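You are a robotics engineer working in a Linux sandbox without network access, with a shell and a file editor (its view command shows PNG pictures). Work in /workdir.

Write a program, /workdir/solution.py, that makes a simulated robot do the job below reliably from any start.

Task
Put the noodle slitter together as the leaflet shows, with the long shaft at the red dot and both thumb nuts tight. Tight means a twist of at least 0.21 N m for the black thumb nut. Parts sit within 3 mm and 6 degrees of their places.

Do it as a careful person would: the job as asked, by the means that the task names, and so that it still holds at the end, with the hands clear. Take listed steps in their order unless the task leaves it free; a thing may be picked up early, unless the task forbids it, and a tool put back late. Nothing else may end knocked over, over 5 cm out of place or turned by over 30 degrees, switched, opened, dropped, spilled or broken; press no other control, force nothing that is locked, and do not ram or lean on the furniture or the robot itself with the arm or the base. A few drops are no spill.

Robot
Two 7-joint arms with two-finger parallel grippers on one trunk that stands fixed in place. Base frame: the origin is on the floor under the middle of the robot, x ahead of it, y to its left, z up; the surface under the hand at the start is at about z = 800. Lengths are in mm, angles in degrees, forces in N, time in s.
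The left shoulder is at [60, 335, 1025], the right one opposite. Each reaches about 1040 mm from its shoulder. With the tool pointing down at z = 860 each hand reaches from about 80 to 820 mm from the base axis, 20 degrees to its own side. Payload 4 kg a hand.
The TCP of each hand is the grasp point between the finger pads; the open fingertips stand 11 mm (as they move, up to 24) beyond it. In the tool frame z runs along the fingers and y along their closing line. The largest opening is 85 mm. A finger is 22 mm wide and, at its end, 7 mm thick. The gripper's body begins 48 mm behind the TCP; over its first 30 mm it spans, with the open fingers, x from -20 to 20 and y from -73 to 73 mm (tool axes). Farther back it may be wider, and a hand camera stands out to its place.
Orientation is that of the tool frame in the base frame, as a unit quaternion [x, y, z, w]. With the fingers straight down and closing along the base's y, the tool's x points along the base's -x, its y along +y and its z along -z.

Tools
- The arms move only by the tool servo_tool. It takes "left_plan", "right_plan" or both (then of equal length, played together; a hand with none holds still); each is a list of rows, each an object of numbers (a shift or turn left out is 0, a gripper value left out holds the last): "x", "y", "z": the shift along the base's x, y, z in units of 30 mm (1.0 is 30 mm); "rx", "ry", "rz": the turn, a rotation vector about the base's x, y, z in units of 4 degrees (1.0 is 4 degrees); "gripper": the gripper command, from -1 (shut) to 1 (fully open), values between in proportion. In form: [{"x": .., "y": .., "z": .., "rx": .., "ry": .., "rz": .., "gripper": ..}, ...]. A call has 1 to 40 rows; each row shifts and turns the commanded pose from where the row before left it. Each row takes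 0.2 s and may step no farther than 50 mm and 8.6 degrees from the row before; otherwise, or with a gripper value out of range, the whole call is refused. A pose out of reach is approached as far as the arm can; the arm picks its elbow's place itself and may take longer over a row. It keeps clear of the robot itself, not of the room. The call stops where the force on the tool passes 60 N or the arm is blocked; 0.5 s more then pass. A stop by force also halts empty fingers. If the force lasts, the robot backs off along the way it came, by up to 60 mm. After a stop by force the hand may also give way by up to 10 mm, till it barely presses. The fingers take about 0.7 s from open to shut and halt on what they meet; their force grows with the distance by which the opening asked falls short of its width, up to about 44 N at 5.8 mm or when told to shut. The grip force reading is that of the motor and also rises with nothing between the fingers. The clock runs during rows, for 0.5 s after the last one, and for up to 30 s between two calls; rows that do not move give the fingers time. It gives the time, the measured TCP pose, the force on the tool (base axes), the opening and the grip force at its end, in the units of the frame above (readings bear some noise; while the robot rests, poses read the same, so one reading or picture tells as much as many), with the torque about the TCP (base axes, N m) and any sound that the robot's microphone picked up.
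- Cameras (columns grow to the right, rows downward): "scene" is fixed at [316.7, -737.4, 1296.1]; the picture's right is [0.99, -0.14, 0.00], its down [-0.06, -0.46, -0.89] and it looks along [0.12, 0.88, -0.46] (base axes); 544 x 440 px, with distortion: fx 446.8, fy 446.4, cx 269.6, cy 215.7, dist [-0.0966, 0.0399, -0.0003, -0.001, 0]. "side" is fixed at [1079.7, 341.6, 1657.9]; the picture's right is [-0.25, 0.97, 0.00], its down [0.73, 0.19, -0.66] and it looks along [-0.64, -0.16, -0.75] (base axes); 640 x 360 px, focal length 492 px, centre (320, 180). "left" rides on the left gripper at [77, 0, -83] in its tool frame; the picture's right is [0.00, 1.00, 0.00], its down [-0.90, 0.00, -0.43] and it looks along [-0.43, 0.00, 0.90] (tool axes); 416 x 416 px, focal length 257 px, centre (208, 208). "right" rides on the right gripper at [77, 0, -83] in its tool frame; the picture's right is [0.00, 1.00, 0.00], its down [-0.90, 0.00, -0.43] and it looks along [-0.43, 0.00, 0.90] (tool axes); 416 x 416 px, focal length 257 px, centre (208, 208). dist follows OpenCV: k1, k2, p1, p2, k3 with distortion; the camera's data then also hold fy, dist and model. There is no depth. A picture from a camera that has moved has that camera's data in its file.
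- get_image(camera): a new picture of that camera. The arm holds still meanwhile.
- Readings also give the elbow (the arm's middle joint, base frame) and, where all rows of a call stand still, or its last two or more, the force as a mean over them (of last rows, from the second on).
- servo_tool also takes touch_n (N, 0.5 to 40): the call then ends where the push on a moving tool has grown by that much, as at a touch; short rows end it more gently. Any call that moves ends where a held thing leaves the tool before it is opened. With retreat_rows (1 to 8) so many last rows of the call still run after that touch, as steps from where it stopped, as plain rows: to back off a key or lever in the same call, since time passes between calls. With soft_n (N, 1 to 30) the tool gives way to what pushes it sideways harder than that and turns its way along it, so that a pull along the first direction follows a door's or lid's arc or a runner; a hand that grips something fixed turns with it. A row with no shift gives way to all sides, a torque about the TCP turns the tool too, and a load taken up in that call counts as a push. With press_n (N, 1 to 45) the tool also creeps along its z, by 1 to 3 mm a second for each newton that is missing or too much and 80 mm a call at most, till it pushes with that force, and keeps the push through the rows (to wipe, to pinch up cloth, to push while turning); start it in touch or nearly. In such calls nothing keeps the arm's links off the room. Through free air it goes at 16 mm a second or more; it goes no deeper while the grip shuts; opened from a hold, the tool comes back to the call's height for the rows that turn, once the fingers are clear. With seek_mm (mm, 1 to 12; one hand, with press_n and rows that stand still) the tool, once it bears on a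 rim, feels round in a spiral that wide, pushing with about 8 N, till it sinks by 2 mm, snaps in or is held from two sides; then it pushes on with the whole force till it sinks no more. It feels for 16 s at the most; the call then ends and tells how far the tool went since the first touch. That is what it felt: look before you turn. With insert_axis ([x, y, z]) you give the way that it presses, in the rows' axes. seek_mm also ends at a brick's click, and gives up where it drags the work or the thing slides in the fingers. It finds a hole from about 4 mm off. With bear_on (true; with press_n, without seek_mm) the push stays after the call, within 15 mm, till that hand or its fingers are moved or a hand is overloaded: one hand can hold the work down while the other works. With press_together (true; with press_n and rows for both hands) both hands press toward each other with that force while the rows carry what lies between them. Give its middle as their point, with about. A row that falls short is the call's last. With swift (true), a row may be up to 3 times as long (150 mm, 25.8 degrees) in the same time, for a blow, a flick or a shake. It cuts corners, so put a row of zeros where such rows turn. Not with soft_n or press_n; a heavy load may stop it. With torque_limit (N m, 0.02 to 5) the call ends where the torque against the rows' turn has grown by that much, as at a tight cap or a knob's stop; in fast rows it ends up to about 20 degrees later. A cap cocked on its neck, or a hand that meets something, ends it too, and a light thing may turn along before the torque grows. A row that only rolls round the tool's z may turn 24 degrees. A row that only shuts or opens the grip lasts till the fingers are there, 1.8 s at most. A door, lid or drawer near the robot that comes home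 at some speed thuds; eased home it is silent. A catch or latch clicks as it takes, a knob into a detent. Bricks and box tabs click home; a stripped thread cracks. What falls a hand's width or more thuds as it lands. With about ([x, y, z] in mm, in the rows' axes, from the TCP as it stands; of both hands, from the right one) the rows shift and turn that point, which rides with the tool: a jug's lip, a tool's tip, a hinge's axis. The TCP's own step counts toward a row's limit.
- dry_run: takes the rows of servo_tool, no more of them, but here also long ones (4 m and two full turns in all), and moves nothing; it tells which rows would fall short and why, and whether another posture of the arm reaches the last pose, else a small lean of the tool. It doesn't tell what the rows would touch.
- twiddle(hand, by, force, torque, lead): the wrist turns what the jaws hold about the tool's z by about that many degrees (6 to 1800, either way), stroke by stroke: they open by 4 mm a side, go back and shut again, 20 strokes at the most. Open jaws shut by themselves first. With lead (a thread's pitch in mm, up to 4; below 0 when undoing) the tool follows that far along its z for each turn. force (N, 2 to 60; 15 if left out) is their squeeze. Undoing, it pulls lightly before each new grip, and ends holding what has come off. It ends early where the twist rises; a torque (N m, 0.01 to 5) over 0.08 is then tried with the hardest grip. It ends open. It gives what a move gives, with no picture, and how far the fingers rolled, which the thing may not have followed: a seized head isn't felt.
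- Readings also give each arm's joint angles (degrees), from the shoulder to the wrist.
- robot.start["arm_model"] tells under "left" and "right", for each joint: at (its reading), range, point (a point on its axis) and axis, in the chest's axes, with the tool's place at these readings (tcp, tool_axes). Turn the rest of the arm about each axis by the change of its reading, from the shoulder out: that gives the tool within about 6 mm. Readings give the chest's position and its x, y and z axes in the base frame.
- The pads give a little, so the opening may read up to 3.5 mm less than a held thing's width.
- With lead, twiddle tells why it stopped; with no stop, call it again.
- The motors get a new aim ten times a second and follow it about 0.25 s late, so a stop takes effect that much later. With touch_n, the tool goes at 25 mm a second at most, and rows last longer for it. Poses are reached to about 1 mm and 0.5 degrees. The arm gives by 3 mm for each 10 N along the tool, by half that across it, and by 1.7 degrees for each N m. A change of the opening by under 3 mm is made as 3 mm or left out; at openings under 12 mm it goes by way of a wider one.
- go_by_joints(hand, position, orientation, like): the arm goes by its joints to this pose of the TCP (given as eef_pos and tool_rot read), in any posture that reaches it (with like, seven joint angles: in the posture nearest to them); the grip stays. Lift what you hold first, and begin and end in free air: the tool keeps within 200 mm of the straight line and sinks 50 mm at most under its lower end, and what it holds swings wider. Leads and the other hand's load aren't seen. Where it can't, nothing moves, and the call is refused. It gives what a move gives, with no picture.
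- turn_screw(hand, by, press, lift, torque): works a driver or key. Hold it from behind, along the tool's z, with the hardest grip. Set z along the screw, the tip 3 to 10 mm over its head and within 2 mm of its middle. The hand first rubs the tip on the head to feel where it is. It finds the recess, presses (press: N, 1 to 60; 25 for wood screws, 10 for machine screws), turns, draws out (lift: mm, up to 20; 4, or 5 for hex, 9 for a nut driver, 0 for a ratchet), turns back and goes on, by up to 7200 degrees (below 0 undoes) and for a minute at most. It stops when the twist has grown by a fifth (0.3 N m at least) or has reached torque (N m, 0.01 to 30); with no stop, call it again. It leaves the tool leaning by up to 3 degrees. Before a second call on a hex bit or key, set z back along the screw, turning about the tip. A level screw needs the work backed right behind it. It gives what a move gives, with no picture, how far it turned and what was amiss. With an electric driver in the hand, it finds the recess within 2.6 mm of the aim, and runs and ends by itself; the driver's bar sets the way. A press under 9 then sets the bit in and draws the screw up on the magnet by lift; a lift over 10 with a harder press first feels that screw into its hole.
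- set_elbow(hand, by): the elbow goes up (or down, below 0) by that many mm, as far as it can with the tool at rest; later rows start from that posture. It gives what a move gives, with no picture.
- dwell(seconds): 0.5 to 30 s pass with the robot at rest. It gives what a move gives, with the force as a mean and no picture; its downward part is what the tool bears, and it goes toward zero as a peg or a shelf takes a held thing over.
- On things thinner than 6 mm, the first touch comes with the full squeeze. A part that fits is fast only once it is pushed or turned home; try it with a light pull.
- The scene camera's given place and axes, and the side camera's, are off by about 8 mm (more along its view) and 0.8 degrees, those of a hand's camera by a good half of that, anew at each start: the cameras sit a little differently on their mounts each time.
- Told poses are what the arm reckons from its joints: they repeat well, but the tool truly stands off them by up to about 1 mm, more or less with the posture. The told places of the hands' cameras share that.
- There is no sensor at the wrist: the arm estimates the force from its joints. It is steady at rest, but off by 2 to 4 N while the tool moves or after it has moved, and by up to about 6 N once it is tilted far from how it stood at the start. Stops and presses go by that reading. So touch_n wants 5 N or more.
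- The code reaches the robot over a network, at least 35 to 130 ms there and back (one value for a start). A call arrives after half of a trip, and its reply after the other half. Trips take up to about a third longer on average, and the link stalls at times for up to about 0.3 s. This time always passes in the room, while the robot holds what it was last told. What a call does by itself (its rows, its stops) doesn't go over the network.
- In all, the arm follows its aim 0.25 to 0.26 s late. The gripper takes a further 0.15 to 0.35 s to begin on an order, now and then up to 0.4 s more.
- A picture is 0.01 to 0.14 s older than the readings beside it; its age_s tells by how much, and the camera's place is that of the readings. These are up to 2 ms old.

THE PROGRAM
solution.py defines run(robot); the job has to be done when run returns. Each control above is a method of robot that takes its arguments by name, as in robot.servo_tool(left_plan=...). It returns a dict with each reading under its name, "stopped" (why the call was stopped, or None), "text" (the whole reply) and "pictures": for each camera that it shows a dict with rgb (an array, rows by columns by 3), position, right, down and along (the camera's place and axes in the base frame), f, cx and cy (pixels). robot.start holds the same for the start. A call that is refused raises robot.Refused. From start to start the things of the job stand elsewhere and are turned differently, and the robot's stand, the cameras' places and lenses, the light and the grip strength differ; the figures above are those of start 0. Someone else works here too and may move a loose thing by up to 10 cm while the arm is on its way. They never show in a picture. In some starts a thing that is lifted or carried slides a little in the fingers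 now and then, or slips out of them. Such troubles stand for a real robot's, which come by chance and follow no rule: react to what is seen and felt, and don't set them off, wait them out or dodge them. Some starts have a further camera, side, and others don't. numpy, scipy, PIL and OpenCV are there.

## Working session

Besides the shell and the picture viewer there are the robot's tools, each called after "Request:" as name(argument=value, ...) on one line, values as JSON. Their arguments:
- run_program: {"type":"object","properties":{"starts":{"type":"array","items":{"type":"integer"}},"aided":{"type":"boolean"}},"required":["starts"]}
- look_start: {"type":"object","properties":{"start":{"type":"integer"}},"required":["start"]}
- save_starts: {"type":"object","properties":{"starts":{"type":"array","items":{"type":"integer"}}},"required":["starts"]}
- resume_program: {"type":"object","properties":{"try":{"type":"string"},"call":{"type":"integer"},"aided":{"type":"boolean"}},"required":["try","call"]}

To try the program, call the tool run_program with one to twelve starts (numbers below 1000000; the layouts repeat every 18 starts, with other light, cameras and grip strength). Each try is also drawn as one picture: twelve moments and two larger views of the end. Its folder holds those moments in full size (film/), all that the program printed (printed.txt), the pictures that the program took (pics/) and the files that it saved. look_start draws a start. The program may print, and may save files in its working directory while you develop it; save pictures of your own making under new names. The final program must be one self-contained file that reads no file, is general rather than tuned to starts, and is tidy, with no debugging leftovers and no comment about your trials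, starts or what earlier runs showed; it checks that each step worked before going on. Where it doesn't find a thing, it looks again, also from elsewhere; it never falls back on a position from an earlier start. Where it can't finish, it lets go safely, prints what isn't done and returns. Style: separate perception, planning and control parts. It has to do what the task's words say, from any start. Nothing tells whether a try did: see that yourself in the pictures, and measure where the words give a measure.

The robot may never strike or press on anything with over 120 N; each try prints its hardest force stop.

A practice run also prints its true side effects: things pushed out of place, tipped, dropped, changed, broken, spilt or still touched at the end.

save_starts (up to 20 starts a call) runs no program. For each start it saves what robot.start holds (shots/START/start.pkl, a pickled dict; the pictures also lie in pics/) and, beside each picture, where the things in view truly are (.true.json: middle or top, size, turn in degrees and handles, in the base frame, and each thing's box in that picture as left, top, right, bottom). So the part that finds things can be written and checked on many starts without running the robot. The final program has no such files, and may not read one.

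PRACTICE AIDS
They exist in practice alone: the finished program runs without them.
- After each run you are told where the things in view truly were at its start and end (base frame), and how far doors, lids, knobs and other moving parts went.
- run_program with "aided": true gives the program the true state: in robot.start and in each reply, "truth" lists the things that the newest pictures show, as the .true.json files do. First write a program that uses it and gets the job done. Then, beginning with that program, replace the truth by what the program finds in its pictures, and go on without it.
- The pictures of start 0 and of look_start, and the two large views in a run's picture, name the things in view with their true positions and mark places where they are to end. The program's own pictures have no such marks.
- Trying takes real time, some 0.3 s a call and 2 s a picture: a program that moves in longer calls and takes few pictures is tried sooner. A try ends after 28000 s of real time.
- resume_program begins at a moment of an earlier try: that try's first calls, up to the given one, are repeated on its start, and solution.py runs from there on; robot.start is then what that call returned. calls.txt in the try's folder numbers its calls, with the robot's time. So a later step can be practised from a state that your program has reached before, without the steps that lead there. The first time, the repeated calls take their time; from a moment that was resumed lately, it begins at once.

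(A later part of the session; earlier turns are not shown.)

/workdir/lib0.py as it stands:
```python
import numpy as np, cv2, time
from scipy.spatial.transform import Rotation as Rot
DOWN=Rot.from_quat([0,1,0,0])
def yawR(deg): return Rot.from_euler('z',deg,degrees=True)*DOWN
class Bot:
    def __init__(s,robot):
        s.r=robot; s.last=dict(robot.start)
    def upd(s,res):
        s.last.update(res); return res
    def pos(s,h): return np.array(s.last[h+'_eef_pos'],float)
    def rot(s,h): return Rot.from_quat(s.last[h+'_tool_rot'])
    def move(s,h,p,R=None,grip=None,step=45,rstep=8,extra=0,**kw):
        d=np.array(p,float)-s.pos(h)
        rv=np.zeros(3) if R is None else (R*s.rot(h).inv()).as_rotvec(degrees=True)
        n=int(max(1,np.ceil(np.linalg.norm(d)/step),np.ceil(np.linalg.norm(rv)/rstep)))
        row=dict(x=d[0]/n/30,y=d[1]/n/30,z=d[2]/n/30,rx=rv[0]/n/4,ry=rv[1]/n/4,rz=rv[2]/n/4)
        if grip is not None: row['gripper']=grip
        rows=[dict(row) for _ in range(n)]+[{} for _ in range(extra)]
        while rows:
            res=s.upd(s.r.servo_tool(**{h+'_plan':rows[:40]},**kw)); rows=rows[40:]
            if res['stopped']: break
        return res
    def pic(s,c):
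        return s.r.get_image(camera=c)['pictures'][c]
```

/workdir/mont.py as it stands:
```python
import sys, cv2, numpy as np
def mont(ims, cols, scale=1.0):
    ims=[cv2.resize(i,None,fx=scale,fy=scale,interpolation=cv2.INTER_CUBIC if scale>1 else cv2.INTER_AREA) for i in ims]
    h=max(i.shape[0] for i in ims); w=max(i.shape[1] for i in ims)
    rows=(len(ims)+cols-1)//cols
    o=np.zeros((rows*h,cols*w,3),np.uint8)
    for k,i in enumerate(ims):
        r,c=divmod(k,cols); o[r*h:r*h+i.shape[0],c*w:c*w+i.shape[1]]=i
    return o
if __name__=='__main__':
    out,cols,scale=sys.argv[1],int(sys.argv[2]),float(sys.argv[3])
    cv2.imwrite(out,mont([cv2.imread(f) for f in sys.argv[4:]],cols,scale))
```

Request:
run_program(starts=[0])

```text
start 0: the program ran to its end; ended at 76 s after 77 calls; force stops 0; side effects: none; picture: runs/004_start0/film.png
truly, at the start (base frame, mm): slitter frame middle [541.0, 163.0, 865.0], turned -45.0 degrees; short shaft middle [582.0, 546.0, 861.0], turned -71.0 degrees; long shaft middle [598.0, 498.0, 871.0], turned -71.0 degrees; steel slitting ring middle [489.0, 529.0, 806.0], turned 142.0 degrees; blue spacer middle [708.0, -89.0, 806.0], turned 47.0 degrees; steel slitting ring middle [368.0, 583.0, 806.0], turned 44.0 degrees; blue spacer middle [391.0, 139.0, 806.0], turned 16.0 degrees; steel slitting ring middle [313.0, 341.0, 806.0], turned -176.0 degrees; blue spacer middle [522.0, -183.0, 806.0], turned -134.0 degrees; steel slitting ring middle [394.0, 57.0, 806.0], turned 100.0 degrees; blue spacer middle [339.0, -236.0, 806.0], turned 144.0 degrees; steel slitting ring middle [560.0, 628.0, 806.0], turned 157.0 degrees; blue spacer middle [317.0, 178.0, 806.0], turned 18.0 degrees;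 red gear middle [362.0, -84.0, 806.0], turned -10.0 degrees; red gear middle [406.0, -276.0, 806.0], turned -110.0 degrees; bearing plate middle [542.0, -47.0, 805.0], turned 92.0 degrees
truly, at the end (base frame, mm): slitter frame middle [541.0, 163.0, 865.0], turned -45.0 degrees; short shaft middle [582.0, 546.0, 861.0], turned -71.0 degrees; long shaft middle [598.0, 498.0, 871.0], turned -71.0 degrees; steel slitting ring middle [489.0, 529.0, 806.0], turned 142.0 degrees; blue spacer middle [708.0, -89.0, 806.0], turned 47.0 degrees; steel slitting ring middle [368.0, 583.0, 806.0], turned 44.0 degrees; blue spacer middle [391.0, 139.0, 806.0], turned 16.0 degrees; steel slitting ring middle [313.0, 341.0, 806.0], turned -176.0 degrees; blue spacer middle [522.0, -183.0, 806.0], turned -134.0 degrees; steel slitting ring middle [394.0, 57.0, 806.0], turned 100.0 degrees; blue spacer middle [339.0, -236.0, 806.0], turned 144.0 degrees; steel slitting ring middle [560.0, 628.0, 806.0], turned 157.0 degrees; blue spacer middle [317.0, 178.0, 806.0], turned 18.0 degrees; red gear middle [362.0, -84.0, 806.0], turned -10.0 degrees; red gear middle [406.0, -276.0, 806.0], turned -110.0 degrees; bearing plate middle [542.0, -47.0, 805.0], turned 92.0 degrees
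[0.11 0.   0.34] [1.0, -0.4, 1.4] 32.5 0.0 None
grip -0.5 59.9 [400.3 439.1 859.8] [-0.34 -0.23 -0.34] [0.9, -1.2, 0.3] 21.3 0.0 None
pre 60.8 [400.  440.1 831.5] [0.11 0.34 0.11] [0.4, -0.4, -0.1] 21.3 0.1 None
touch 62.5 [400.1 439.8 824.1] [0.23 0.23 0.11] [-0.6, -0.1, 2.1] 21.3 0.1 stopped in row 6 (left hand): the force on the tool changed by as much as was asked; the commanded pose now lies on the row's line, as far along as the tool got
dwell 63.5 [400.2 439.9 824.2] [0.23 0.23 0.11] [-0.5, -0.2, 1.7] 21.3 0.0 None
grip -0.75 65.5 [400.  439.7 859.9] [-0.34 -0.46  0.11] [-0.2, 0.2, 0.0] 10.5 0.0 None
pre 66.7 [399.7 440.5 832.1] [0.11 0.23 0.11] [1.0, 0.1, 0.5] 10.5 0.0 None
touch 68.4 [399.6 440.8 824.4] [0.23 0.23 0.11] [0.4, 0.3, 1.5] 10.5 0.4 stopped in row 6 (left hand): the force on the tool changed by as much as was asked; the commanded pose now lies on the row's line, as far along as the tool got
dwell 69.5 [399.7 440.9 824.4] [0.23 0.23 0.11] [0.4, 0.3, 1.2] 10.5 0.3 None
grip -1 71.6 [400.6 440.3 860.1] [-0.34 -0.23 -0.34] [0.0, 0.0, 0.5] 0.0 32.5 None
pre 72.5 [399.2 439.  831.2] [0.23 0.34 0.34] [1.4, 0.0, 0.7] 0.0 32.3 None
touch 74.3 [399.5 439.7 824. ] [0.34 0.23 0.34] [1.9, 0.3, 0.7] 0.0 32.5 stopped in row 6 (left hand): the force on the tool changed by as much as was asked; the commanded pose now lies on the row's line, as far along as the tool got
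dwell 75.3 [399.5 439.7 824. ] [0.34 0.23 0.23] [1.7, 0.1, 0.4] 0.0 32.4 None
clock: 74.3
left_eef_pos: [399.5, 439.7, 824.0]
left_tool_rot: [-0.003, 1.0, 0.003, -0.002]
left_ft_force: [1.9, 0.3, 0.7]
left_wrist_torque: [-0.19, 0.09, 0.0]
left_gripper_width: 0.0
left_grip_force: 32.5
left_joint angles: [-55.9, 40.5, -55.7, 119.7, 48.4, 46.4, 149.5]
left_elbow: [204.0, 556.9, 1347.9]
right_eef_pos: [358.5, -349.6, 1150.3]
right_tool_rot: [-0.001, 1.0, 0.0, 0.0]
right_ft_force: [1.9, 0.9, 0.8]
right_wrist_torque: [-0.18, 0.32, 0.14]
right_gripper_width: 85.0
right_grip_force: 0.0
right_joint angles: [65.9, -8.0, 61.1, 90.8, 7.0, 93.1, 175.4]
right_elbow: [46.0, -382.2, 1442.0]
left joints allow a turn about the tool's z of: [50.0, -360.0]
chest position: [0.1, -0.1, 1024.8]
chest axes: [[1.0, 0.0, 0.0], [0.0, 1.0, 0.0], [0.0, 0.0, 1.0]]
stopped in row 6 (left hand): the force on the tool changed by as much as was asked; the commanded pose now lies on the row's line, as far along as the tool got
{'stopped': None, 'text': 'every row is in reach', 'every row is in reach': '', 'pictures': {}}
```

```bash
cd /workdir; cat runs/004_start0/printed.txt
```

```text
a 5.9 [ 400.2  440.5 1000.7] [-0.34  0.    0.  ] [1.2, -0.1, 0.4] 85.0 0.1 None
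b 7.4 [399.9 440.1 858.8] [0.34 0.11 0.  ] [0.9, 0.0, 0.9] 85.0 0.0 None
dwell 8.5 [399.9 440.1 859.1] [0.34 0.11 0.  ] [0.9, 0.1, 1.0] 85.0 0.0 None
dwell 9.6 [399.9 440.1 859.1] [0.34 0.11 0.  ] [0.8, 0.1, 1.0] 85.0 0.0 None
dwell 10.6 [399.9 440.1 859.1] [0.34 0.11 0.  ] [0.8, 0.1, 1.0] 85.0 0.0 None
still 11.4 [399.9 440.1 859.1] [0.34 0.11 0.  ] [0.9, 0.1, 1.0] 85.0 0.0 None
still 12.2 [399.9 440.1 859.1] [0.34 0.11 0.  ] [0.9, 0.1, 1.0] 85.0 0.1 None
corr 12.9 [400.  439.8 860.3] [-0.11  0.11  0.  ] [0.6, -0.5, 1.5] 85.0 0.1 None
corr 13.7 [399.9 440.  860.2] [-0.11  0.23  0.  ] [0.6, -0.5, 1.4] 85.0 0.1 None
corr 14.4 [400.8 440.1 860.3] [ 0.46 -0.57  0.  ] [1.6, -0.6, 1.3] 85.0 0.0 None
x+0.3 15.2 [400.8 439.9 860. ] [ 0.34 -0.46  0.  ] [1.0, -0.7, 1.1] 85.0 0.1 None
x+0.3 16.0 [400.8 439.9 860. ] [ 0.34 -0.46  0.  ] [1.1, -0.6, 1.1] 85.0 0.0 None
x+0.3 16.8 [400.8 439.9 860. ] [ 0.34 -0.46  0.  ] [1.1, -0.6, 1.0] 85.0 0.0 None
x+0.3 17.5 [401.9 439.9 860. ] [ 0.34 -0.46  0.  ] [0.4, -0.8, 1.3] 85.0 0.0 None
x-0.3 18.3 [401.8 439.8 860. ] [ 0.34 -0.46  0.  ] [0.4, -0.8, 1.3] 85.0 0.0 None
x-0.3 19.1 [400.9 440.  860.1] [ 0.34 -0.46  0.  ] [0.5, -0.9, 1.3] 85.0 0.1 None
x-0.3 19.8 [401.  440.1 860.1] [ 0.34 -0.46  0.  ] [0.6, -0.9, 1.3] 85.0 0.2 None
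x-0.3 20.6 [400.9 440.  860. ] [ 0.34 -0.46  0.  ] [0.6, -0.9, 1.3] 85.0 0.1 None
y+0.5 21.4 [401.  440.  860.1] [ 0.34 -0.46  0.  ] [0.6, -0.9, 1.2] 85.0 0.0 None
y+0.5 22.1 [401.2 440.9 860.2] [ 0.34 -0.46  0.  ] [0.8, -0.7, 1.1] 85.0 0.1 None
y+0.5 22.9 [401.2 440.8 860.1] [ 0.34 -0.46  0.  ] [0.8, -0.7, 1.2] 85.0 0.0 None
y-0.5 23.7 [401.2 440.8 860.2] [ 0.34 -0.46  0.  ] [0.8, -0.7, 1.1] 85.0 0.0 None
y-0.5 24.4 [401.2 440.8 860.2] [ 0.34 -0.46  0.  ] [0.8, -0.8, 1.2] 85.0 0.1 None
y-0.5 25.2 [401.  439.9 860.1] [ 0.34 -0.46  0.  ] [1.0, -0.9, 1.1] 85.0 0.1 None
rz+.3 26.0 [401.1 440.  860.1] [ 0.34 -0.46  0.  ] [1.0, -0.8, 1.1] 85.0 0.1 None
rz+.3 26.7 [401.  439.9 860.1] [ 0.34 -0.46  0.57] [1.3, -0.5, 1.0] 85.0 0.1 None
rz+.3 27.5 [401.  440.  860.1] [ 0.34 -0.34  1.03] [1.5, -0.9, 0.9] 85.0 0.1 None
grip 1 28.4 [401.1 440.  860.2] [ 0.46 -0.34  1.03] [1.4, -0.9, 1.0] 85.0 0.1 None
pre 29.2 [399.4 440.3 831.2] [-0.23 -0.11 -0.46] [0.5, -0.4, 0.9] 85.0 0.0 None
touch 32.3 [399.5 440.  810.8] [-0.11 -0.23  0.11] [1.3, -0.2, 2.1] 85.0 0.4 stopped in row 12 (left hand): the force on the tool changed by as much as was asked; the commanded pose now lies on the row's line, as far along as the tool got
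dwell 33.3 [399.5 440.2 810.8] [-0.11 -0.23  0.11] [1.3, 0.1, 1.7] 85.0 0.3 None
grip 0.5 35.7 [399.6 439.8 859.8] [-0.11  0.34  0.11] [0.0, -0.1, 0.3] 64.4 0.2 None
pre 36.5 [400.2 439.9 831.8] [-0.11 -0.23  0.11] [1.0, 0.7, 0.8] 64.4 0.1 None
touch 39.1 [400.  439.7 817.8] [ 0.   -0.23  0.11] [-0.3, -0.5, 0.7] 64.4 0.9 stopped in row 10 (left hand): the force on the tool changed by as much as was asked; the commanded pose now lies on the row's line, as far along as the tool got
dwell 40.2 [399.9 439.7 817.9] [ 0.   -0.23  0.11] [-0.2, -0.8, 0.2] 64.4 0.0 None
grip 0.25 42.1 [400.4 440.  859.9] [ 0.    0.23 -0.34] [-0.1, 0.4, 1.1] 53.2 0.1 None
pre 43.0 [399.7 439.8 831.8] [0.   0.23 0.23] [-1.0, 0.2, 1.1] 53.2 0.2 None
touch 45.3 [399.3 440.6 820.6] [0.   0.23 0.23] [-1.4, 0.7, 1.6] 53.2 0.1 stopped in row 9 (left hand): the force on the tool changed by as much as was asked; the commanded pose now lies on the row's line, as far along as the tool got
dwell 46.4 [399.5 440.4 820.6] [0.   0.23 0.23] [-1.2, 0.3, 1.0] 53.2 0.3 None
grip 0 48.3 [400.2 440.1 860. ] [ 0.   -0.34 -0.34] [0.7, 0.0, 0.6] 42.3 0.1 None
pre 49.1 [400.5 440.1 831.1] [0.11 0.11 0.23] [0.7, -0.2, 0.7] 42.3 0.0 None
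touch 51.1 [399.8 440.1 822.3] [0.11 0.11 0.34] [-0.3, 0.5, 0.9] 42.3 0.2 stopped in row 7 (left hand): the force on the tool changed by as much as was asked; the commanded pose now lies on the row's line, as far along as the tool got
dwell 52.1 [399.8 440.1 822.3] [0.11 0.11 0.23] [-0.6, 0.2, 0.4] 42.3 1.0 None
grip -0.25 54.0 [400.8 439.7 859.3] [ 0.11  0.   -0.34] [-0.1, -0.5, 0.7] 32.5 0.1 None
pre 54.9 [399.7 440.  832.2] [0.11 0.11 0.23] [0.3, 0.4, 0.3] 32.5 0.0 None
touch 56.8 [399.  440.5 823.5] [0.11 0.11 0.34] [0.7, -0.5, 2.0] 32.5 0.2 stopped in row 7 (left hand): the force on the tool changed by as much as was asked; the commanded pose now lies on the row's line, as far along as the tool got
dwell 57.9 [399.3 440.5 823.5] [0.11 0.   0.34] [1.0, -0.4, 1.4] 32.5 0.0 None
grip -0.5 59.9 [400.3 439.1 859.8] [-0.34 -0.23 -0.34] [0.9, -1.2, 0.3] 21.3 0.0 None
pre 60.8 [400.  440.1 831.5] [0.11 0.34 0.11] [0.4, -0.4, -0.1] 21.3 0.1 None
touch 62.5 [400.1 439.8 824.1] [0.23 0.23 0.11] [-0.6, -0.1, 2.1] 21.3 0.1 stopped in row 6 (left hand): the force on the tool changed by as much as was asked; the commanded pose now lies on the row's line, as far along as the tool got
dwell 63.5 [400.2 439.9 824.2] [0.23 0.23 0.11] [-0.5, -0.2, 1.7] 21.3 0.0 None
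grip -0.75 65.5 [400.  439.7 859.9] [-0.34 -0.46  0.11] [-0.2, 0.2, 0.0] 10.5 0.0 None
pre 66.7 [399.7 440.5 832.1] [0.11 0.23 0.11] [1.0, 0.1, 0.5] 10.5 0.0 None
touch 68.4 [399.6 440.8 824.4] [0.23 0.23 0.11] [0.4, 0.3, 1.5] 10.5 0.4 stopped in row 6 (left hand): the force on the tool changed by as much as was asked; the commanded pose now lies on the row's line, as far along as the tool got
dwell 69.5 [399.7 440.9 824.4] [0.23 0.23 0.11] [0.4, 0.3, 1.2] 10.5 0.3 None
grip -1 71.6 [400.6 440.3 860.1] [-0.34 -0.23 -0.34] [0.0, 0.0, 0.5] 0.0 32.5 None
pre 72.5 [399.2 439.  831.2] [0.23 0.34 0.34] [1.4, 0.0, 0.7] 0.0 32.3 None
touch 74.3 [399.5 439.7 824. ] [0.34 0.23 0.34] [1.9, 0.3, 0.7] 0.0 32.5 stopped in row 6 (left hand): the force on the tool changed by as much as was asked; the commanded pose now lies on the row's line, as far along as the tool got
dwell 75.3 [399.5 439.7 824. ] [0.34 0.23 0.23] [1.7, 0.1, 0.4] 0.0 32.4 None
clock: 74.3
left_eef_pos: [399.5, 439.7, 824.0]
left_tool_rot: [-0.003, 1.0, 0.003, -0.002]
left_ft_force: [1.9, 0.3, 0.7]
left_wrist_torque: [-0.19, 0.09, 0.0]
left_gripper_width: 0.0
left_grip_force: 32.5
left_joint angles: [-55.9, 40.5, -55.7, 119.7, 48.4, 46.4, 149.5]
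left_elbow: [204.0, 556.9, 1347.9]
right_eef_pos: [358.5, -349.6, 1150.3]
right_tool_rot: [-0.001, 1.0, 0.0, 0.0]
right_ft_force: [1.9, 0.9, 0.8]
right_wrist_torque: [-0.18, 0.32, 0.14]
right_gripper_width: 85.0
right_grip_force: 0.0
right_joint angles: [65.9, -8.0, 61.1, 90.8, 7.0, 93.1, 175.4]
right_elbow: [46.0, -382.2, 1442.0]
left joints allow a turn about the tool's z of: [50.0, -360.0]
chest position: [0.1, -0.1, 1024.8]
chest axes: [[1.0, 0.0, 0.0], [0.0, 1.0, 0.0], [0.0, 0.0, 1.0]]
stopped in row 6 (left hand): the force on the tool changed by as much as was asked; the commanded pose now lies on the row's line, as far along as the tool got
{'stopped': None, 'text': 'every row is in reach', 'every row is in reach': '', 'pictures': {}}
```

```bash
cd /workdir; cat > dev.py <<'E'
import json, glob, numpy as np, cv2
from scipy.spatial.transform import Rotation as Rot
np.set_printoptions(precision=2,suppress=True,linewidth=200)
def load(path):
    d=json.load(open(path[:-4]+'.json'))
    for k in ('position','right','down','along'): d[k]=np.array(d[k])
    d['rgb']=cv2.imread(path)[...,::-1].copy(); d['path']=path
    return d
def grid(img,x0,y0,x1,y1,s=8,step=10):
    c=cv2.resize(img[y0:y1,x0:x1,::-1],None,fx=s,fy=s,interpolation=cv2.INTER_CUBIC)
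    for x in range((x0//step+1)*step,x1,step):
        X=int((x-x0+.5)*s); cv2.line(c,(X,0),(X,8),(0,255,255),1); cv2.putText(c,str(x),(X-12,20),0,.35,(0,255,255))
    for y in range((y0//step+1)*step,y1,step):
        Y=int((y-y0+.5)*s); cv2.line(c,(0,Y),(8,Y),(0,255,255),1); cv2.putText(c,str(y),(10,Y+4),0,.35,(0,255,255))
    return c
E
cat > geo1.py <<'E'
from dev import *
from scipy.optimize import least_squares
names='frame1 frame2 frame3 frame4 shaft1 shaft2 rack1 crank1 crank2 ring1 nut1 nut2 spacer1'.split()
P=dict(zip(names,[load(f) for f in sorted(glob.glob('runs/003_start0/pics/*left.png'))[1:]]))
def cam(p,m):
    R=np.c_[p['right'],p['down'],p['along']]
    return p['position']+R@m[:3], R@Rot.from_rotvec(m[3:6],degrees=True).as_matrix()
def proj(p,m,X):
    C,R=cam(p,m); q=(np.atleast_2d(X)-C)@R
    return q[:,:2]/q[:,2:]*p['f']+207.5
def px(x,y,col,row,s=1.9,w=790): return np.array([(x-col*w+.5)/s-.5,(y-row*w+.5)/s-.5])
A=lambda x,y:px(x,y,0,0);B=lambda x,y:px(x,y,1,0);C=lambda x,y:px(x,y,0,1);D=lambda x,y:px(x,y,1,1)
obs={'b1':dict(frame1=A(117,262),frame3=C(168,1026),frame4=D(1005,1093)),
'b2':dict(frame1=A(670,260),frame3=C(616,1026),frame4=D(1365,1094)),
'b3':dict(frame1=A(621,478),frame2=B(1507,509),frame4=D(1365,1263)),
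'b4':dict(frame1=A(168,477),frame2=B(863,506),frame4=D(1005,1262)),
'dot':dict(frame1=A(335,291),frame2=B(1095,229),frame3=C(346,1048),frame4=D(1146.5,1112)),
'k1':dict(frame1=A(289,355),frame2=B(1021,328),frame3=C(314,1099),frame4=D(1113,1148)),
'k2':dict(frame1=A(497,354),frame2=B(1348,329),frame3=C(471,1099),frame4=D(1257,1148)),
'k3':dict(frame1=A(492,430),frame2=B(1332,446),frame3=C(465,1146),frame4=D(1257,1207)),
'k4':dict(frame1=A(295,431),frame2=B(1037,445),frame3=C(320,1146),frame4=D(1113,1207)),
'h1':dict(frame1=A(336,395),frame2=B(1098,390),frame3=C(350,1124)),
'h2':dict(frame1=A(450,395),frame2=B(1271,390),frame3=C(435,1124)),
'sh1':dict(frame1=A(46,543),frame3=C(192,1266),frame4=D(968,1173)),
'sh2':dict(frame1=A(742,545),frame3=C(595,1266),frame4=D(1400,1174)),
'r1':dict(shaft1=A(96,214),rack1=B(1011,276),crank1=C(316,1073),crank2=D(1105,1076)),
'r2':dict(shaft1=A(523,213),rack1=B(1400,273)),
'r3':dict(shaft1=A(511,356),rack1=B(1363,361)),
'r4':dict(shaft1=A(131,356),crank1=C(330,1241)),
'hub':dict(shaft1=A(172,304),rack1=B(1094,362),crank1=C(433,1193),crank2=D(1227,1208)),
'knob':dict(rack1=B(944,424),crank1=C(177,1258),crank2=D(1009,1313)),
'lt':dict(shaft1=A(290,403),rack1=B(1240,544)),
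'st':dict(shaft1=A(496,367),rack1=B(1366,488)),
'lb':dict(shaft1=A(338,287),rack1=B(1224,322),crank1=C(612,1160),crank2=D(1414,1143)),
'sb':dict(shaft1=A(457,287),rack1=B(1328,320)),
}
E3=lambda x,y,c,r:px(x,y,c,r,1.3,541)
obs['hub']['shaft2']=E3(1232,1324,2,2);obs['lt']['shaft2']=E3(1301,1338,2,2);obs['st']['shaft2']=E3(1404,1333,2,2)
obs['r2']['shaft2']=E3(1421,1280,2,2);obs['r3']['shaft2']=E3(1420,1358,2,2);obs['r4']['shaft2']=E3(1201,1359,2,2);obs['r1']['shaft2']=E3(1195,1282,2,2)
obs['nut']=dict(nut1=E3(827.5,243,1,0),nut2=E3(1370,255,2,0),spacer1=E3(521,849,0,1))
obs['sp']=dict(nut1=E3(575,196,1,0),nut2=E3(1147,211,2,0),spacer1=E3(271,801,0,1),frame4=D(1508,895))
keys=list(obs)
def res(v):
    m=v[:6]; X=v[6:].reshape(-1,3); r=[]
    for k,x in zip(keys,X):
        for n,uv in obs[k].items(): r+=list(proj(P[n],m,x)[0]-uv)
    r+=[(X[keys.index('sp'),2]-812)*3,(X[keys.index('lt'),2]-935)*2,(X[keys.index('st'),2]-915)*2]
    return np.r_[r,m[:3]/10,m[3:]/1]
X0=np.array([[541,163,810] if 'frame1' in obs[k] else [330,220,812] if k in('nut','sp') else [600,480,840] for k in keys],float)
s=least_squares(res,np.r_[np.zeros(6),X0.ravel()],loss='soft_l1',f_scale=.5)
M=s.x[:6]
if __name__=='__main__':
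    print(M,np.std(s.fun))
    for k,x in zip(keys,s.x[6:].reshape(-1,3)):
        o,a=((541,163,800),-45) if 'frame1' in obs[k] else ((598,498,800),-71)
        print(k,x,Rot.from_euler('z',-a,degrees=True).apply(x-o))
E
python3 geo1.py
```

```text
[-1.41  3.9  10.31 -0.02  0.13 -0.08] 0.5085495007183849
b1 [577.    64.81 812.12] [ 94.89 -43.97  12.12]
b2 [443.65 198.24 812.56] [-93.76 -43.92  12.56]
b3 [505.83 260.77 813.55] [-94.    44.27  13.55]
b4 [640.08 127.13 811.88] [95.43 44.69 11.88]
dot [531.63 124.41 813.42] [ 20.66 -33.92  13.42]
k1 [556.67 127.01 824.38] [ 36.53 -14.37  24.38]
k2 [505.76 177.72 824.75] [-35.33 -14.51  24.75]
k3 [526.4  198.72 825.64] [-35.58  14.93  25.64]
k4 [577.68 147.8  825.18] [36.68 15.19 25.18]
h1 [556.34 148.82 824.3 ] [20.87  0.82 24.3 ]
h2 [527.51 177.34 824.69] [-19.68   0.6   24.69]
sh1 [593.92 109.75 901.14] [ 75.08  -0.23 101.14]
sh2 [488.51 214.95 902.22] [-73.85  -0.38 102.22]
r1 [601.54 398.57 826.68] [ 95.17 -29.02  26.68]
r2 [544.79 558.14 827.52] [-74.19 -30.73  27.52]
r3 [601.05 579.35 827.57] [-75.92  29.36  27.57]
r4 [658.08 418.12 826.69] [95.09 30.8  26.69]
hub [617.97 440.64 851.06] [60.73  0.21 51.06]
knob [636.72 384.69 883.75] [119.74  -0.28  83.75]
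lt [597.8  497.75 935.05] [  0.17  -0.27 135.05]
st [581.2  544.46 914.8 ] [-49.4   -0.75 114.8 ]
lb [597.22 497.6  827.28] [ 0.12 -0.87 27.28]
sb [580.56 544.79 826.89] [-49.92  -1.26  26.89]
nut [329.87 249.85 816.15] [ 147.34 -334.31   16.15]
sp [316.63 177.27 811.95] [ 211.65 -370.46   11.95]
```

```bash
cd /workdir; cat lib0.py > solution.py; cat >> solution.py <<'E'
def run(robot):
    b=Bot(robot)
    np.set_printoptions(precision=2,suppress=True,linewidth=200)
    def st(h):
        r=robot.get_image(camera=h); b.upd(r); p=r['pictures'][h]; R=b.rot(h)
        Rc=np.c_[p['right'],p['down'],p['along']]
        print(h,b.pos(h),R.inv().apply(p['position']-b.pos(h)),(R.inv()*Rot.from_matrix(Rc)).as_euler('ZYX',degrees=True),b.last[h+'_joint angles'],b.last[h+'_elbow'],b.last['clock'])
        return p
    for h,s in (('right',-1),('left',1)):
        yaw=180
        r=b.upd(robot.go_by_joints(hand=h,position=[400,s*400,1100],orientation=list(yawR(yaw).as_quat()),like=[-10,10,0,85,0,85,0]))
        print(r['stopped']); st(h)
    h='left'
    for p,y in (([600,550,1080],180),([600,250,1080],180),([550,-50,1050],180),([350,-50,1050],180),([300,300,950],180),([500,150,950],90),([500,150,950],20),([500,150,950],160),([500,150,950],270),([450,100,1000],180)):
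        b.move(h,p,yawR(y)); st(h)
    # look at the left gripper with the right camera
    R=Rot.from_euler('z',90,degrees=True)*Rot.from_euler('y',-64.5,degrees=True)*DOWN
    b.move('right',[400,-300,1100],yawR(90))
    b.move('right',[470,-130,1140],R)
    for g,y in ((1,180),(0,180),(0,270),(1,270),(-0.5,270)):
        b.move('left',[450,100,1000],yawR(y),grip=g,extra=3)
        p=st('right'); print(b.pos('left')); cv2.imwrite('g_%g_%d.png'%(g,y),p['rgb'][...,::-1])
E
```

```text
(no output)
```

Request:
run_program(starts=[5])

```text
start 5: the program ran to its end; ended at 57 s after 36 calls; force stops 0; side effects: none; picture: runs/005_start5/film.png
truly, at the start (base frame, mm): slitter frame middle [444.0, 220.0, 865.0], turned -175.0 degrees; short shaft middle [615.0, 524.0, 861.0], turned -121.0 degrees; long shaft middle [590.0, 481.0, 871.0], turned -121.0 degrees; steel slitting ring middle [650.0, 308.0, 806.0], turned 146.0 degrees; blue spacer middle [684.0, 204.0, 806.0], turned 163.0 degrees; steel slitting ring middle [347.0, 581.0, 806.0], turned -171.0 degrees; blue spacer middle [513.0, -144.0, 806.0], turned 142.0 degrees; steel slitting ring middle [539.0, 675.0, 806.0], turned -39.0 degrees; blue spacer middle [681.0, -149.0, 806.0], turned -10.0 degrees; steel slitting ring middle [397.0, 446.0, 806.0], turned -118.0 degrees; blue spacer middle [610.0, 176.0, 806.0], turned 94.0 degrees; steel slitting ring middle [807.0, 534.0, 806.0], turned -90.0 degrees; blue spacer middle [457.0, -82.0, 806.0], turned 157.0 degrees; red gear middle [383.0, 341.0, 806.0], turned -117.0 degrees; red gear middle [435.0, 29.0, 806.0], turned -46.0 degrees; bearing plate middle [558.0, 39.0, 805.0], turned -105.0 degrees
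truly, at the end (base frame, mm): slitter frame middle [444.0, 220.0, 865.0], turned -175.0 degrees; short shaft middle [615.0, 524.0, 861.0], turned -121.0 degrees; long shaft middle [590.0, 481.0, 871.0], turned -121.0 degrees; steel slitting ring middle [650.0, 308.0, 806.0], turned 146.0 degrees; blue spacer middle [684.0, 204.0, 806.0], turned 163.0 degrees; steel slitting ring middle [347.0, 581.0, 806.0], turned -171.0 degrees; blue spacer middle [513.0, -144.0, 806.0], turned 142.0 degrees; steel slitting ring middle [539.0, 675.0, 806.0], turned -39.0 degrees; blue spacer middle [681.0, -149.0, 806.0], turned -10.0 degrees; steel slitting ring middle [397.0, 446.0, 806.0], turned -118.0 degrees; blue spacer middle [610.0, 176.0, 806.0], turned 94.0 degrees; steel slitting ring middle [807.0, 534.0, 806.0], turned -90.0 degrees; blue spacer middle [457.0, -82.0, 806.0], turned 157.0 degrees; red gear middle [383.0, 341.0, 806.0], turned -117.0 degrees; red gear middle [435.0, 29.0, 806.0], turned -46.0 degrees; bearing plate middle [558.0, 39.0, 805.0], turned -105.0 degrees
, 4.8, -1.2, 91.6, 0.1, 83.7, 11.9] [92.9, -343.0, 1443.9] 7.3
None
left [ 399.8  399.9 1099.4] [ 77.71   0.59 -82.17] [ 89.94  -0.05 -25.48] [-11.0, 4.9, 0.8, 91.5, 0.0, 83.8, 12.0] [94.2, 341.9, 1444.2] 14.5
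left [ 600.1  550.4 1081. ] [ 77.6    0.55 -81.  ] [ 89.96  -0.03 -25.56] [-22.6, 40.3, -0.9, 41.6, 0.7, 98.1, 21.8] [309.0, 439.2, 1346.0] 16.4
left [ 600.   249.1 1079.9] [ 77.35   0.48 -81.09] [ 90.08   0.28 -25.62] [7.1, 33.3, -3.0, 54.5, 1.8, 91.9, -9.7] [289.1, 307.3, 1376.9] 18.5
left [ 550.8  -49.5 1049.9] [ 77.1    1.15 -81.3 ] [ 90.08   0.09 -25.66] [36.6, 47.6, -3.4, 33.3, 2.5, 99.1, -38.3] [311.9, 148.8, 1308.8] 20.6
left [ 349.7  -49.1 1049.7] [ 77.24   0.93 -82.29] [ 89.93  -0.   -25.75] [48.5, 23.4, -6.1, 76.3, 2.4, 80.1, -54.3] [174.1, 209.2, 1411.0] 22.4
left [299.8 300.  950.2] [ 77.15   0.73 -81.72] [ 90.02  -0.09 -25.46] [17.3, -1.7, 10.3, 127.9, 0.3, 54.2, -7.8] [51.1, 339.1, 1445.0] 24.9
left [500.9 149.6 949.8] [ 77.29   0.66 -82.21] [ 89.9    0.02 -25.5 ] [17.4, 27.9, -7.3, 88.4, 3.9, 64.1, 64.9] [249.0, 277.1, 1397.0] 28.0
left [499.6 149.8 950.3] [ 77.49   0.32 -81.8 ] [ 89.84   0.07 -25.47] [6.8, 29.5, -23.5, 88.3, 12.3, 64.8, 127.0] [264.2, 311.0, 1391.9] 30.5
left [499.1 148.8 949.5] [ 77.36   0.53 -82.03] [ 90.03  -0.06 -25.55] [29.1, 27.4, 10.4, 89.2, -5.4, 64.0, 2.1] [232.9, 240.0, 1398.0] 34.8
left [501.3 150.6 950.5] [ 77.57   1.08 -81.76] [ 90.07  -0.13 -25.52] [45.1, 30.1, 35.8, 89.4, -18.4, 66.6, -95.4] [215.7, 183.1, 1386.8] 38.3
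left [449.6 100.7 999.4] [ 77.37   0.72 -81.91] [ 89.91   0.05 -25.53] [41.1, 22.1, 15.5, 88.2, -6.0, 70.8, -24.6] [184.0, 229.0, 1413.8] 41.4
right [ 470.3 -130.  1139.5] [ 76.55  -0.69 -82.91] [ 89.98  -0.   -25.39] [-18.0, 20.1, -9.2, 98.5, -60.6, 84.5, -61.0] [195.2, -380.0, 1420.0] 48.4
[ 450.    99.6 1000.1]
right [ 470.3 -130.1 1139.5] [ 76.51  -0.69 -82.82] [ 89.99   0.   -25.39] [-18.0, 20.1, -9.2, 98.5, -60.6, 84.5, -61.0] [195.2, -380.0, 1420.0] 50.4
[ 450.4  100.1 1000.3]
right [ 470.3 -130.  1139.5] [ 76.55  -0.69 -82.91] [ 89.99   0.   -25.39] [-18.0, 20.1, -9.2, 98.5, -60.6, 84.5, -61.0] [195.2, -380.0, 1420.0] 54.1
[ 449.9  100.5 1000.2]
right [ 470.3 -130.1 1139.5] [ 76.55  -0.69 -82.91] [ 89.99   0.   -25.39] [-18.0, 20.1, -9.2, 98.5, -60.6, 84.5, -61.0] [195.2, -380.0, 1420.0] 55.6
[449.9  99.5 999.7]
right [ 470.3 -130.1 1139.5] [ 76.55  -0.79 -82.91] [ 89.99   0.   -25.39] [-18.0, 20.1, -9.2, 98.5, -60.6, 84.5, -61.0] [195.2, -380.0, 1420.0] 57.1
[449.7 100.1 999.9]
```

```bash
cd /workdir; head -12 runs/005_start5/printed.txt; python3 mont.py v/a.png 3 1.3 runs/005_start5/g_*.png
```

```text
None
right [ 399.9 -400.1 1099.8] [ 76.64  -0.89 -82.35] [ 90.05  -0.   -25.54] [-13.0, 4.8, -1.2, 91.6, 0.1, 83.7, 11.9] [92.9, -343.0, 1443.9] 7.3
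None
left [ 399.8  399.9 1099.4] [ 77.71   0.59 -82.17] [ 89.94  -0.05 -25.48] [-11.0, 4.9, 0.8, 91.5, 0.0, 83.8, 12.0] [94.2, 341.9, 1444.2] 14.5
left [ 600.1  550.4 1081. ] [ 77.6    0.55 -81.  ] [ 89.96  -0.03 -25.56] [-22.6, 40.3, -0.9, 41.6, 0.7, 98.1, 21.8] [309.0, 439.2, 1346.0] 16.4
left [ 600.   249.1 1079.9] [ 77.35   0.48 -81.09] [ 90.08   0.28 -25.62] [7.1, 33.3, -3.0, 54.5, 1.8, 91.9, -9.7] [289.1, 307.3, 1376.9] 18.5
left [ 550.8  -49.5 1049.9] [ 77.1    1.15 -81.3 ] [ 90.08   0.09 -25.66] [36.6, 47.6, -3.4, 33.3, 2.5, 99.1, -38.3] [311.9, 148.8, 1308.8] 20.6
left [ 349.7  -49.1 1049.7] [ 77.24   0.93 -82.29] [ 89.93  -0.   -25.75] [48.5, 23.4, -6.1, 76.3, 2.4, 80.1, -54.3] [174.1, 209.2, 1411.0] 22.4
left [299.8 300.  950.2] [ 77.15   0.73 -81.72] [ 90.02  -0.09 -25.46] [17.3, -1.7, 10.3, 127.9, 0.3, 54.2, -7.8] [51.1, 339.1, 1445.0] 24.9
left [500.9 149.6 949.8] [ 77.29   0.66 -82.21] [ 89.9    0.02 -25.5 ] [17.4, 27.9, -7.3, 88.4, 3.9, 64.1, 64.9] [249.0, 277.1, 1397.0] 28.0
left [499.6 149.8 950.3] [ 77.49   0.32 -81.8 ] [ 89.84   0.07 -25.47] [6.8, 29.5, -23.5, 88.3, 12.3, 64.8, 127.0] [264.2, 311.0, 1391.9] 30.5
left [499.1 148.8 949.5] [ 77.36   0.53 -82.03] [ 90.03  -0.06 -25.55] [29.1, 27.4, 10.4, 89.2, -5.4, 64.0, 2.1] [232.9, 240.0, 1398.0] 34.8
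```

View /workdir/v/a.png

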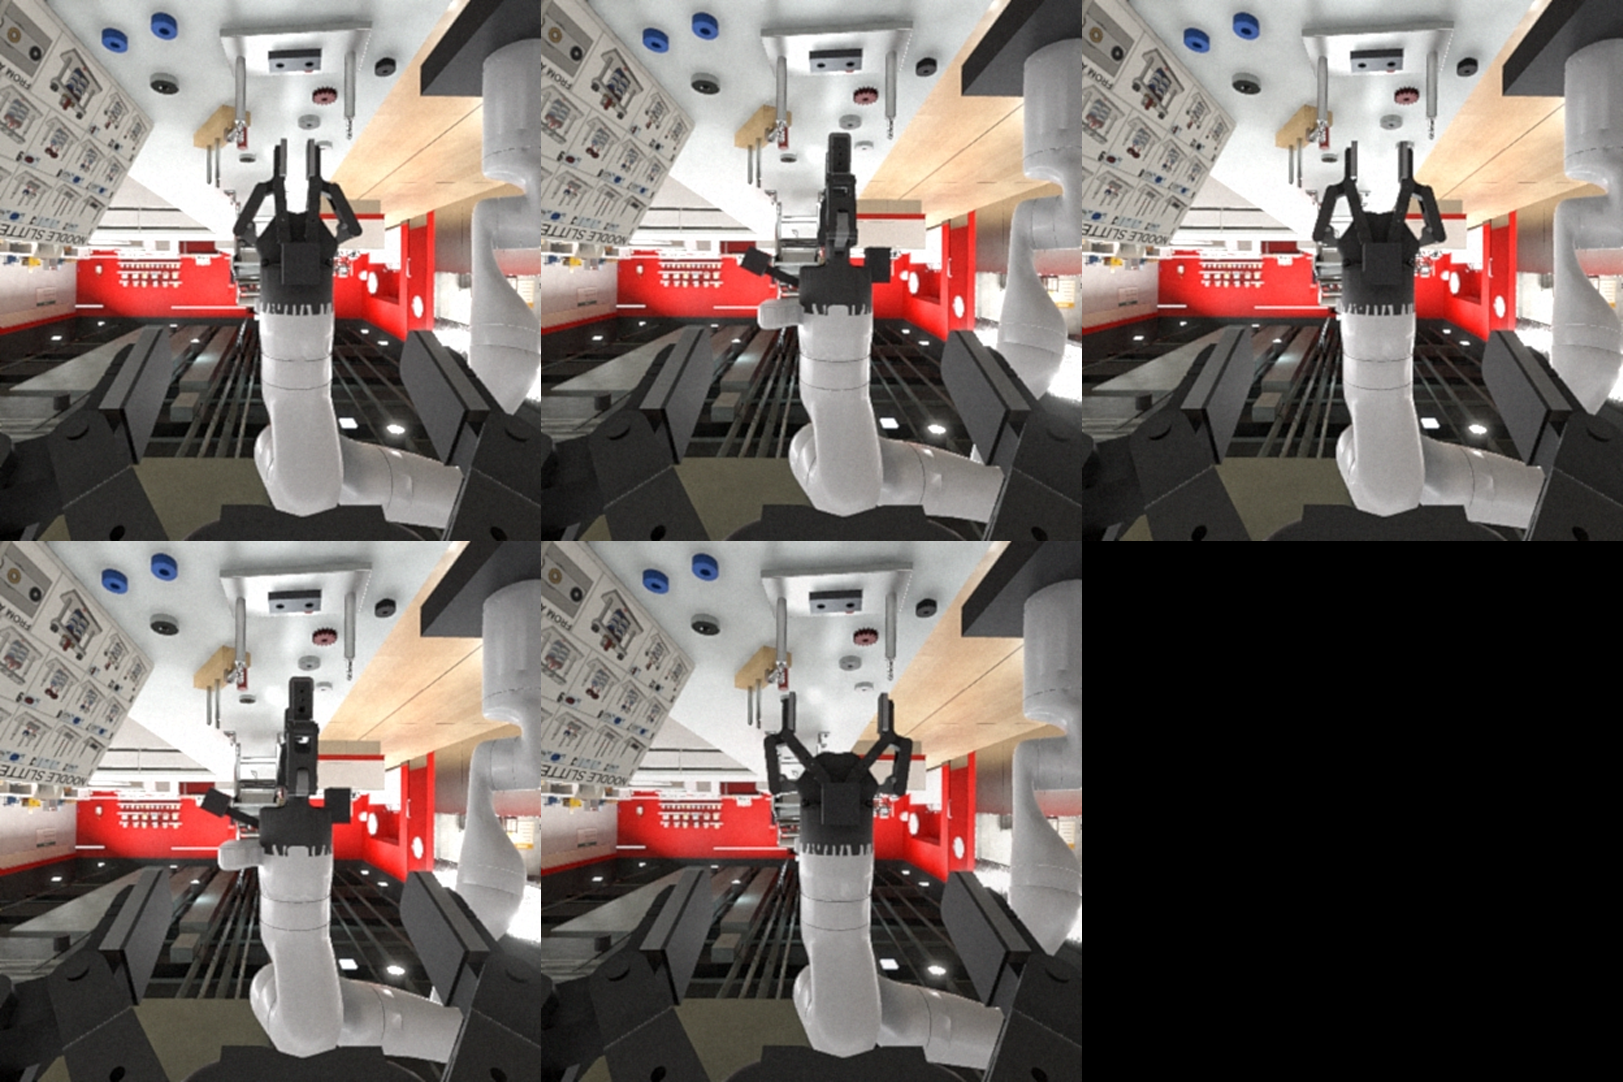

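```bash
mkdir -p /workdir/src; cd /workdir; cat > src/arm0.py <<'E'
import numpy as np, cv2
from scipy.spatial.transform import Rotation
DOWN = Rotation.from_quat([0, 1, 0, 0])
SHOULDER = {"left": np.array([60.0, 335.0, 1025.0]), "right": np.array([60.0, -335.0, 1025.0])}
def wrap(angle, period=360.0):
    return (angle + period / 2) % period - period / 2
def bearing(v):
    return float(np.degrees(np.arctan2(v[1], v[0])))
def attitude(yaw, lean=0.0):
    return Rotation.from_euler("ZY", [yaw, -lean], degrees=True) * DOWN
class Arm:
    def __init__(self, robot, side):
        self.robot, self.side = robot, side
        self.note(robot.start); self.sync()
    def note(self, reply):
        self.reply = reply
        self.pos = np.array(reply[self.side + "_eef_pos"], float)
        self.rot = Rotation.from_quat(reply[self.side + "_tool_rot"])
        self.width = reply[self.side + "_gripper_width"]
        self.force = np.array(reply[self.side + "_ft_force"], float)
        self.joints = reply[self.side + "_joint angles"]
        return reply
    def sync(self):
        self.aim, self.aim_rot = self.pos.copy(), self.rot
        yaw, pitch, _ = (self.rot * DOWN.inv()).as_euler("ZYX", degrees=True)
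        az=bearing(self.pos - SHOULDER[self.side])
        self.yaw, self.lean = az + (yaw - az) % 360, -pitch
    def home(self, pos, yaw=180, lean=0):
        self.note(self.robot.go_by_joints(hand=self.side, position=list(map(float,pos)), orientation=list(attitude(yaw,lean).as_quat()), like=[-10, 10, 0, 85, 0, 85, 0]))
        self.sync()
    def go(self, pos, yaw=None, lean=None, grip=None, step=45.0, rest=0, **options):
        pos=np.array(pos,float)
        az=bearing(pos - SHOULDER[self.side])
        yaw = self.yaw if yaw is None else az + (yaw - az) % 360
        lean = self.lean if lean is None else lean
        turn = np.hypot(yaw - self.yaw, lean - self.lean)
        n = int(max(1, np.ceil(np.linalg.norm(pos - self.aim) / step), np.ceil(turn / 7.5)))
        rows, last = [], self.aim_rot
        for t in np.arange(1, n + 1) / n:
            rot = attitude(self.yaw + t * (yaw - self.yaw), self.lean + t * (lean - self.lean))
            values = np.r_[(pos - self.aim) / n / 30, (rot * last.inv()).as_rotvec(degrees=True) / 4]
            rows.append(dict(zip(("x", "y", "z", "rx", "ry", "rz"), map(float, values))))
            last = rot
        if grip is not None: rows[0]["gripper"] = grip
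        rows += [{}] * rest
        for k in range(0, len(rows), 40):
            reply = self.note(self.robot.servo_tool(**{self.side + "_plan": rows[k:k + 40]}, **options))
            if reply["stopped"]:
                self.sync(); return reply
        self.aim, self.aim_rot, self.yaw, self.lean = pos, last, yaw, lean
        return reply
    def picture(self):
        return self.note(self.robot.get_image(camera=self.side))["pictures"][self.side]
E
cat src/arm0.py > solution.py; cat >> solution.py <<'E'
import pickle
def run(robot):
    L,R=Arm(robot,'left'),Arm(robot,'right')
    out=[]
    def shot(a,p,yaw,lean):
        r=a.go(p,yaw,lean,rest=1)
        pic=a.picture(); pic['tcp']=a.pos; pic['rot']=a.rot.as_quat(); pic['side']=a.side; pic['joints']=a.joints
        if r['stopped'] or np.linalg.norm(a.pos-p)>3: print('off',a.side,p,a.pos,r['stopped'])
        out.append(pic)
    R.home([400,-400,1100]); L.note(R.reply); L.sync()
    L.home([400,400,1100])
    shot(R,[330,-280,1100],180,-25);shot(R,[590,-280,1100],180,-25)
    shot(R,[400,-120,1010],90,0);shot(R,[400,-120,1010],180,0);shot(R,[400,-120,1010],290,0)
    R.go([330,-480,1120],180,0)
    for p in ([330,560,1100],[590,560,1100],[590,280,1100],[590,0,1100],[330,0,1100],[330,280,1100]): shot(L,p,180,-25)
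    shot(L,[420,200,1000],290,0);shot(L,[420,200,1000],200,0);shot(L,[420,200,1000],110,0);shot(L,[420,200,1000],20,0)
    shot(L,[560,200,1030],15,25)
    pickle.dump(out,open('views.pkl','wb'))
E
```

```text
(no output)
```

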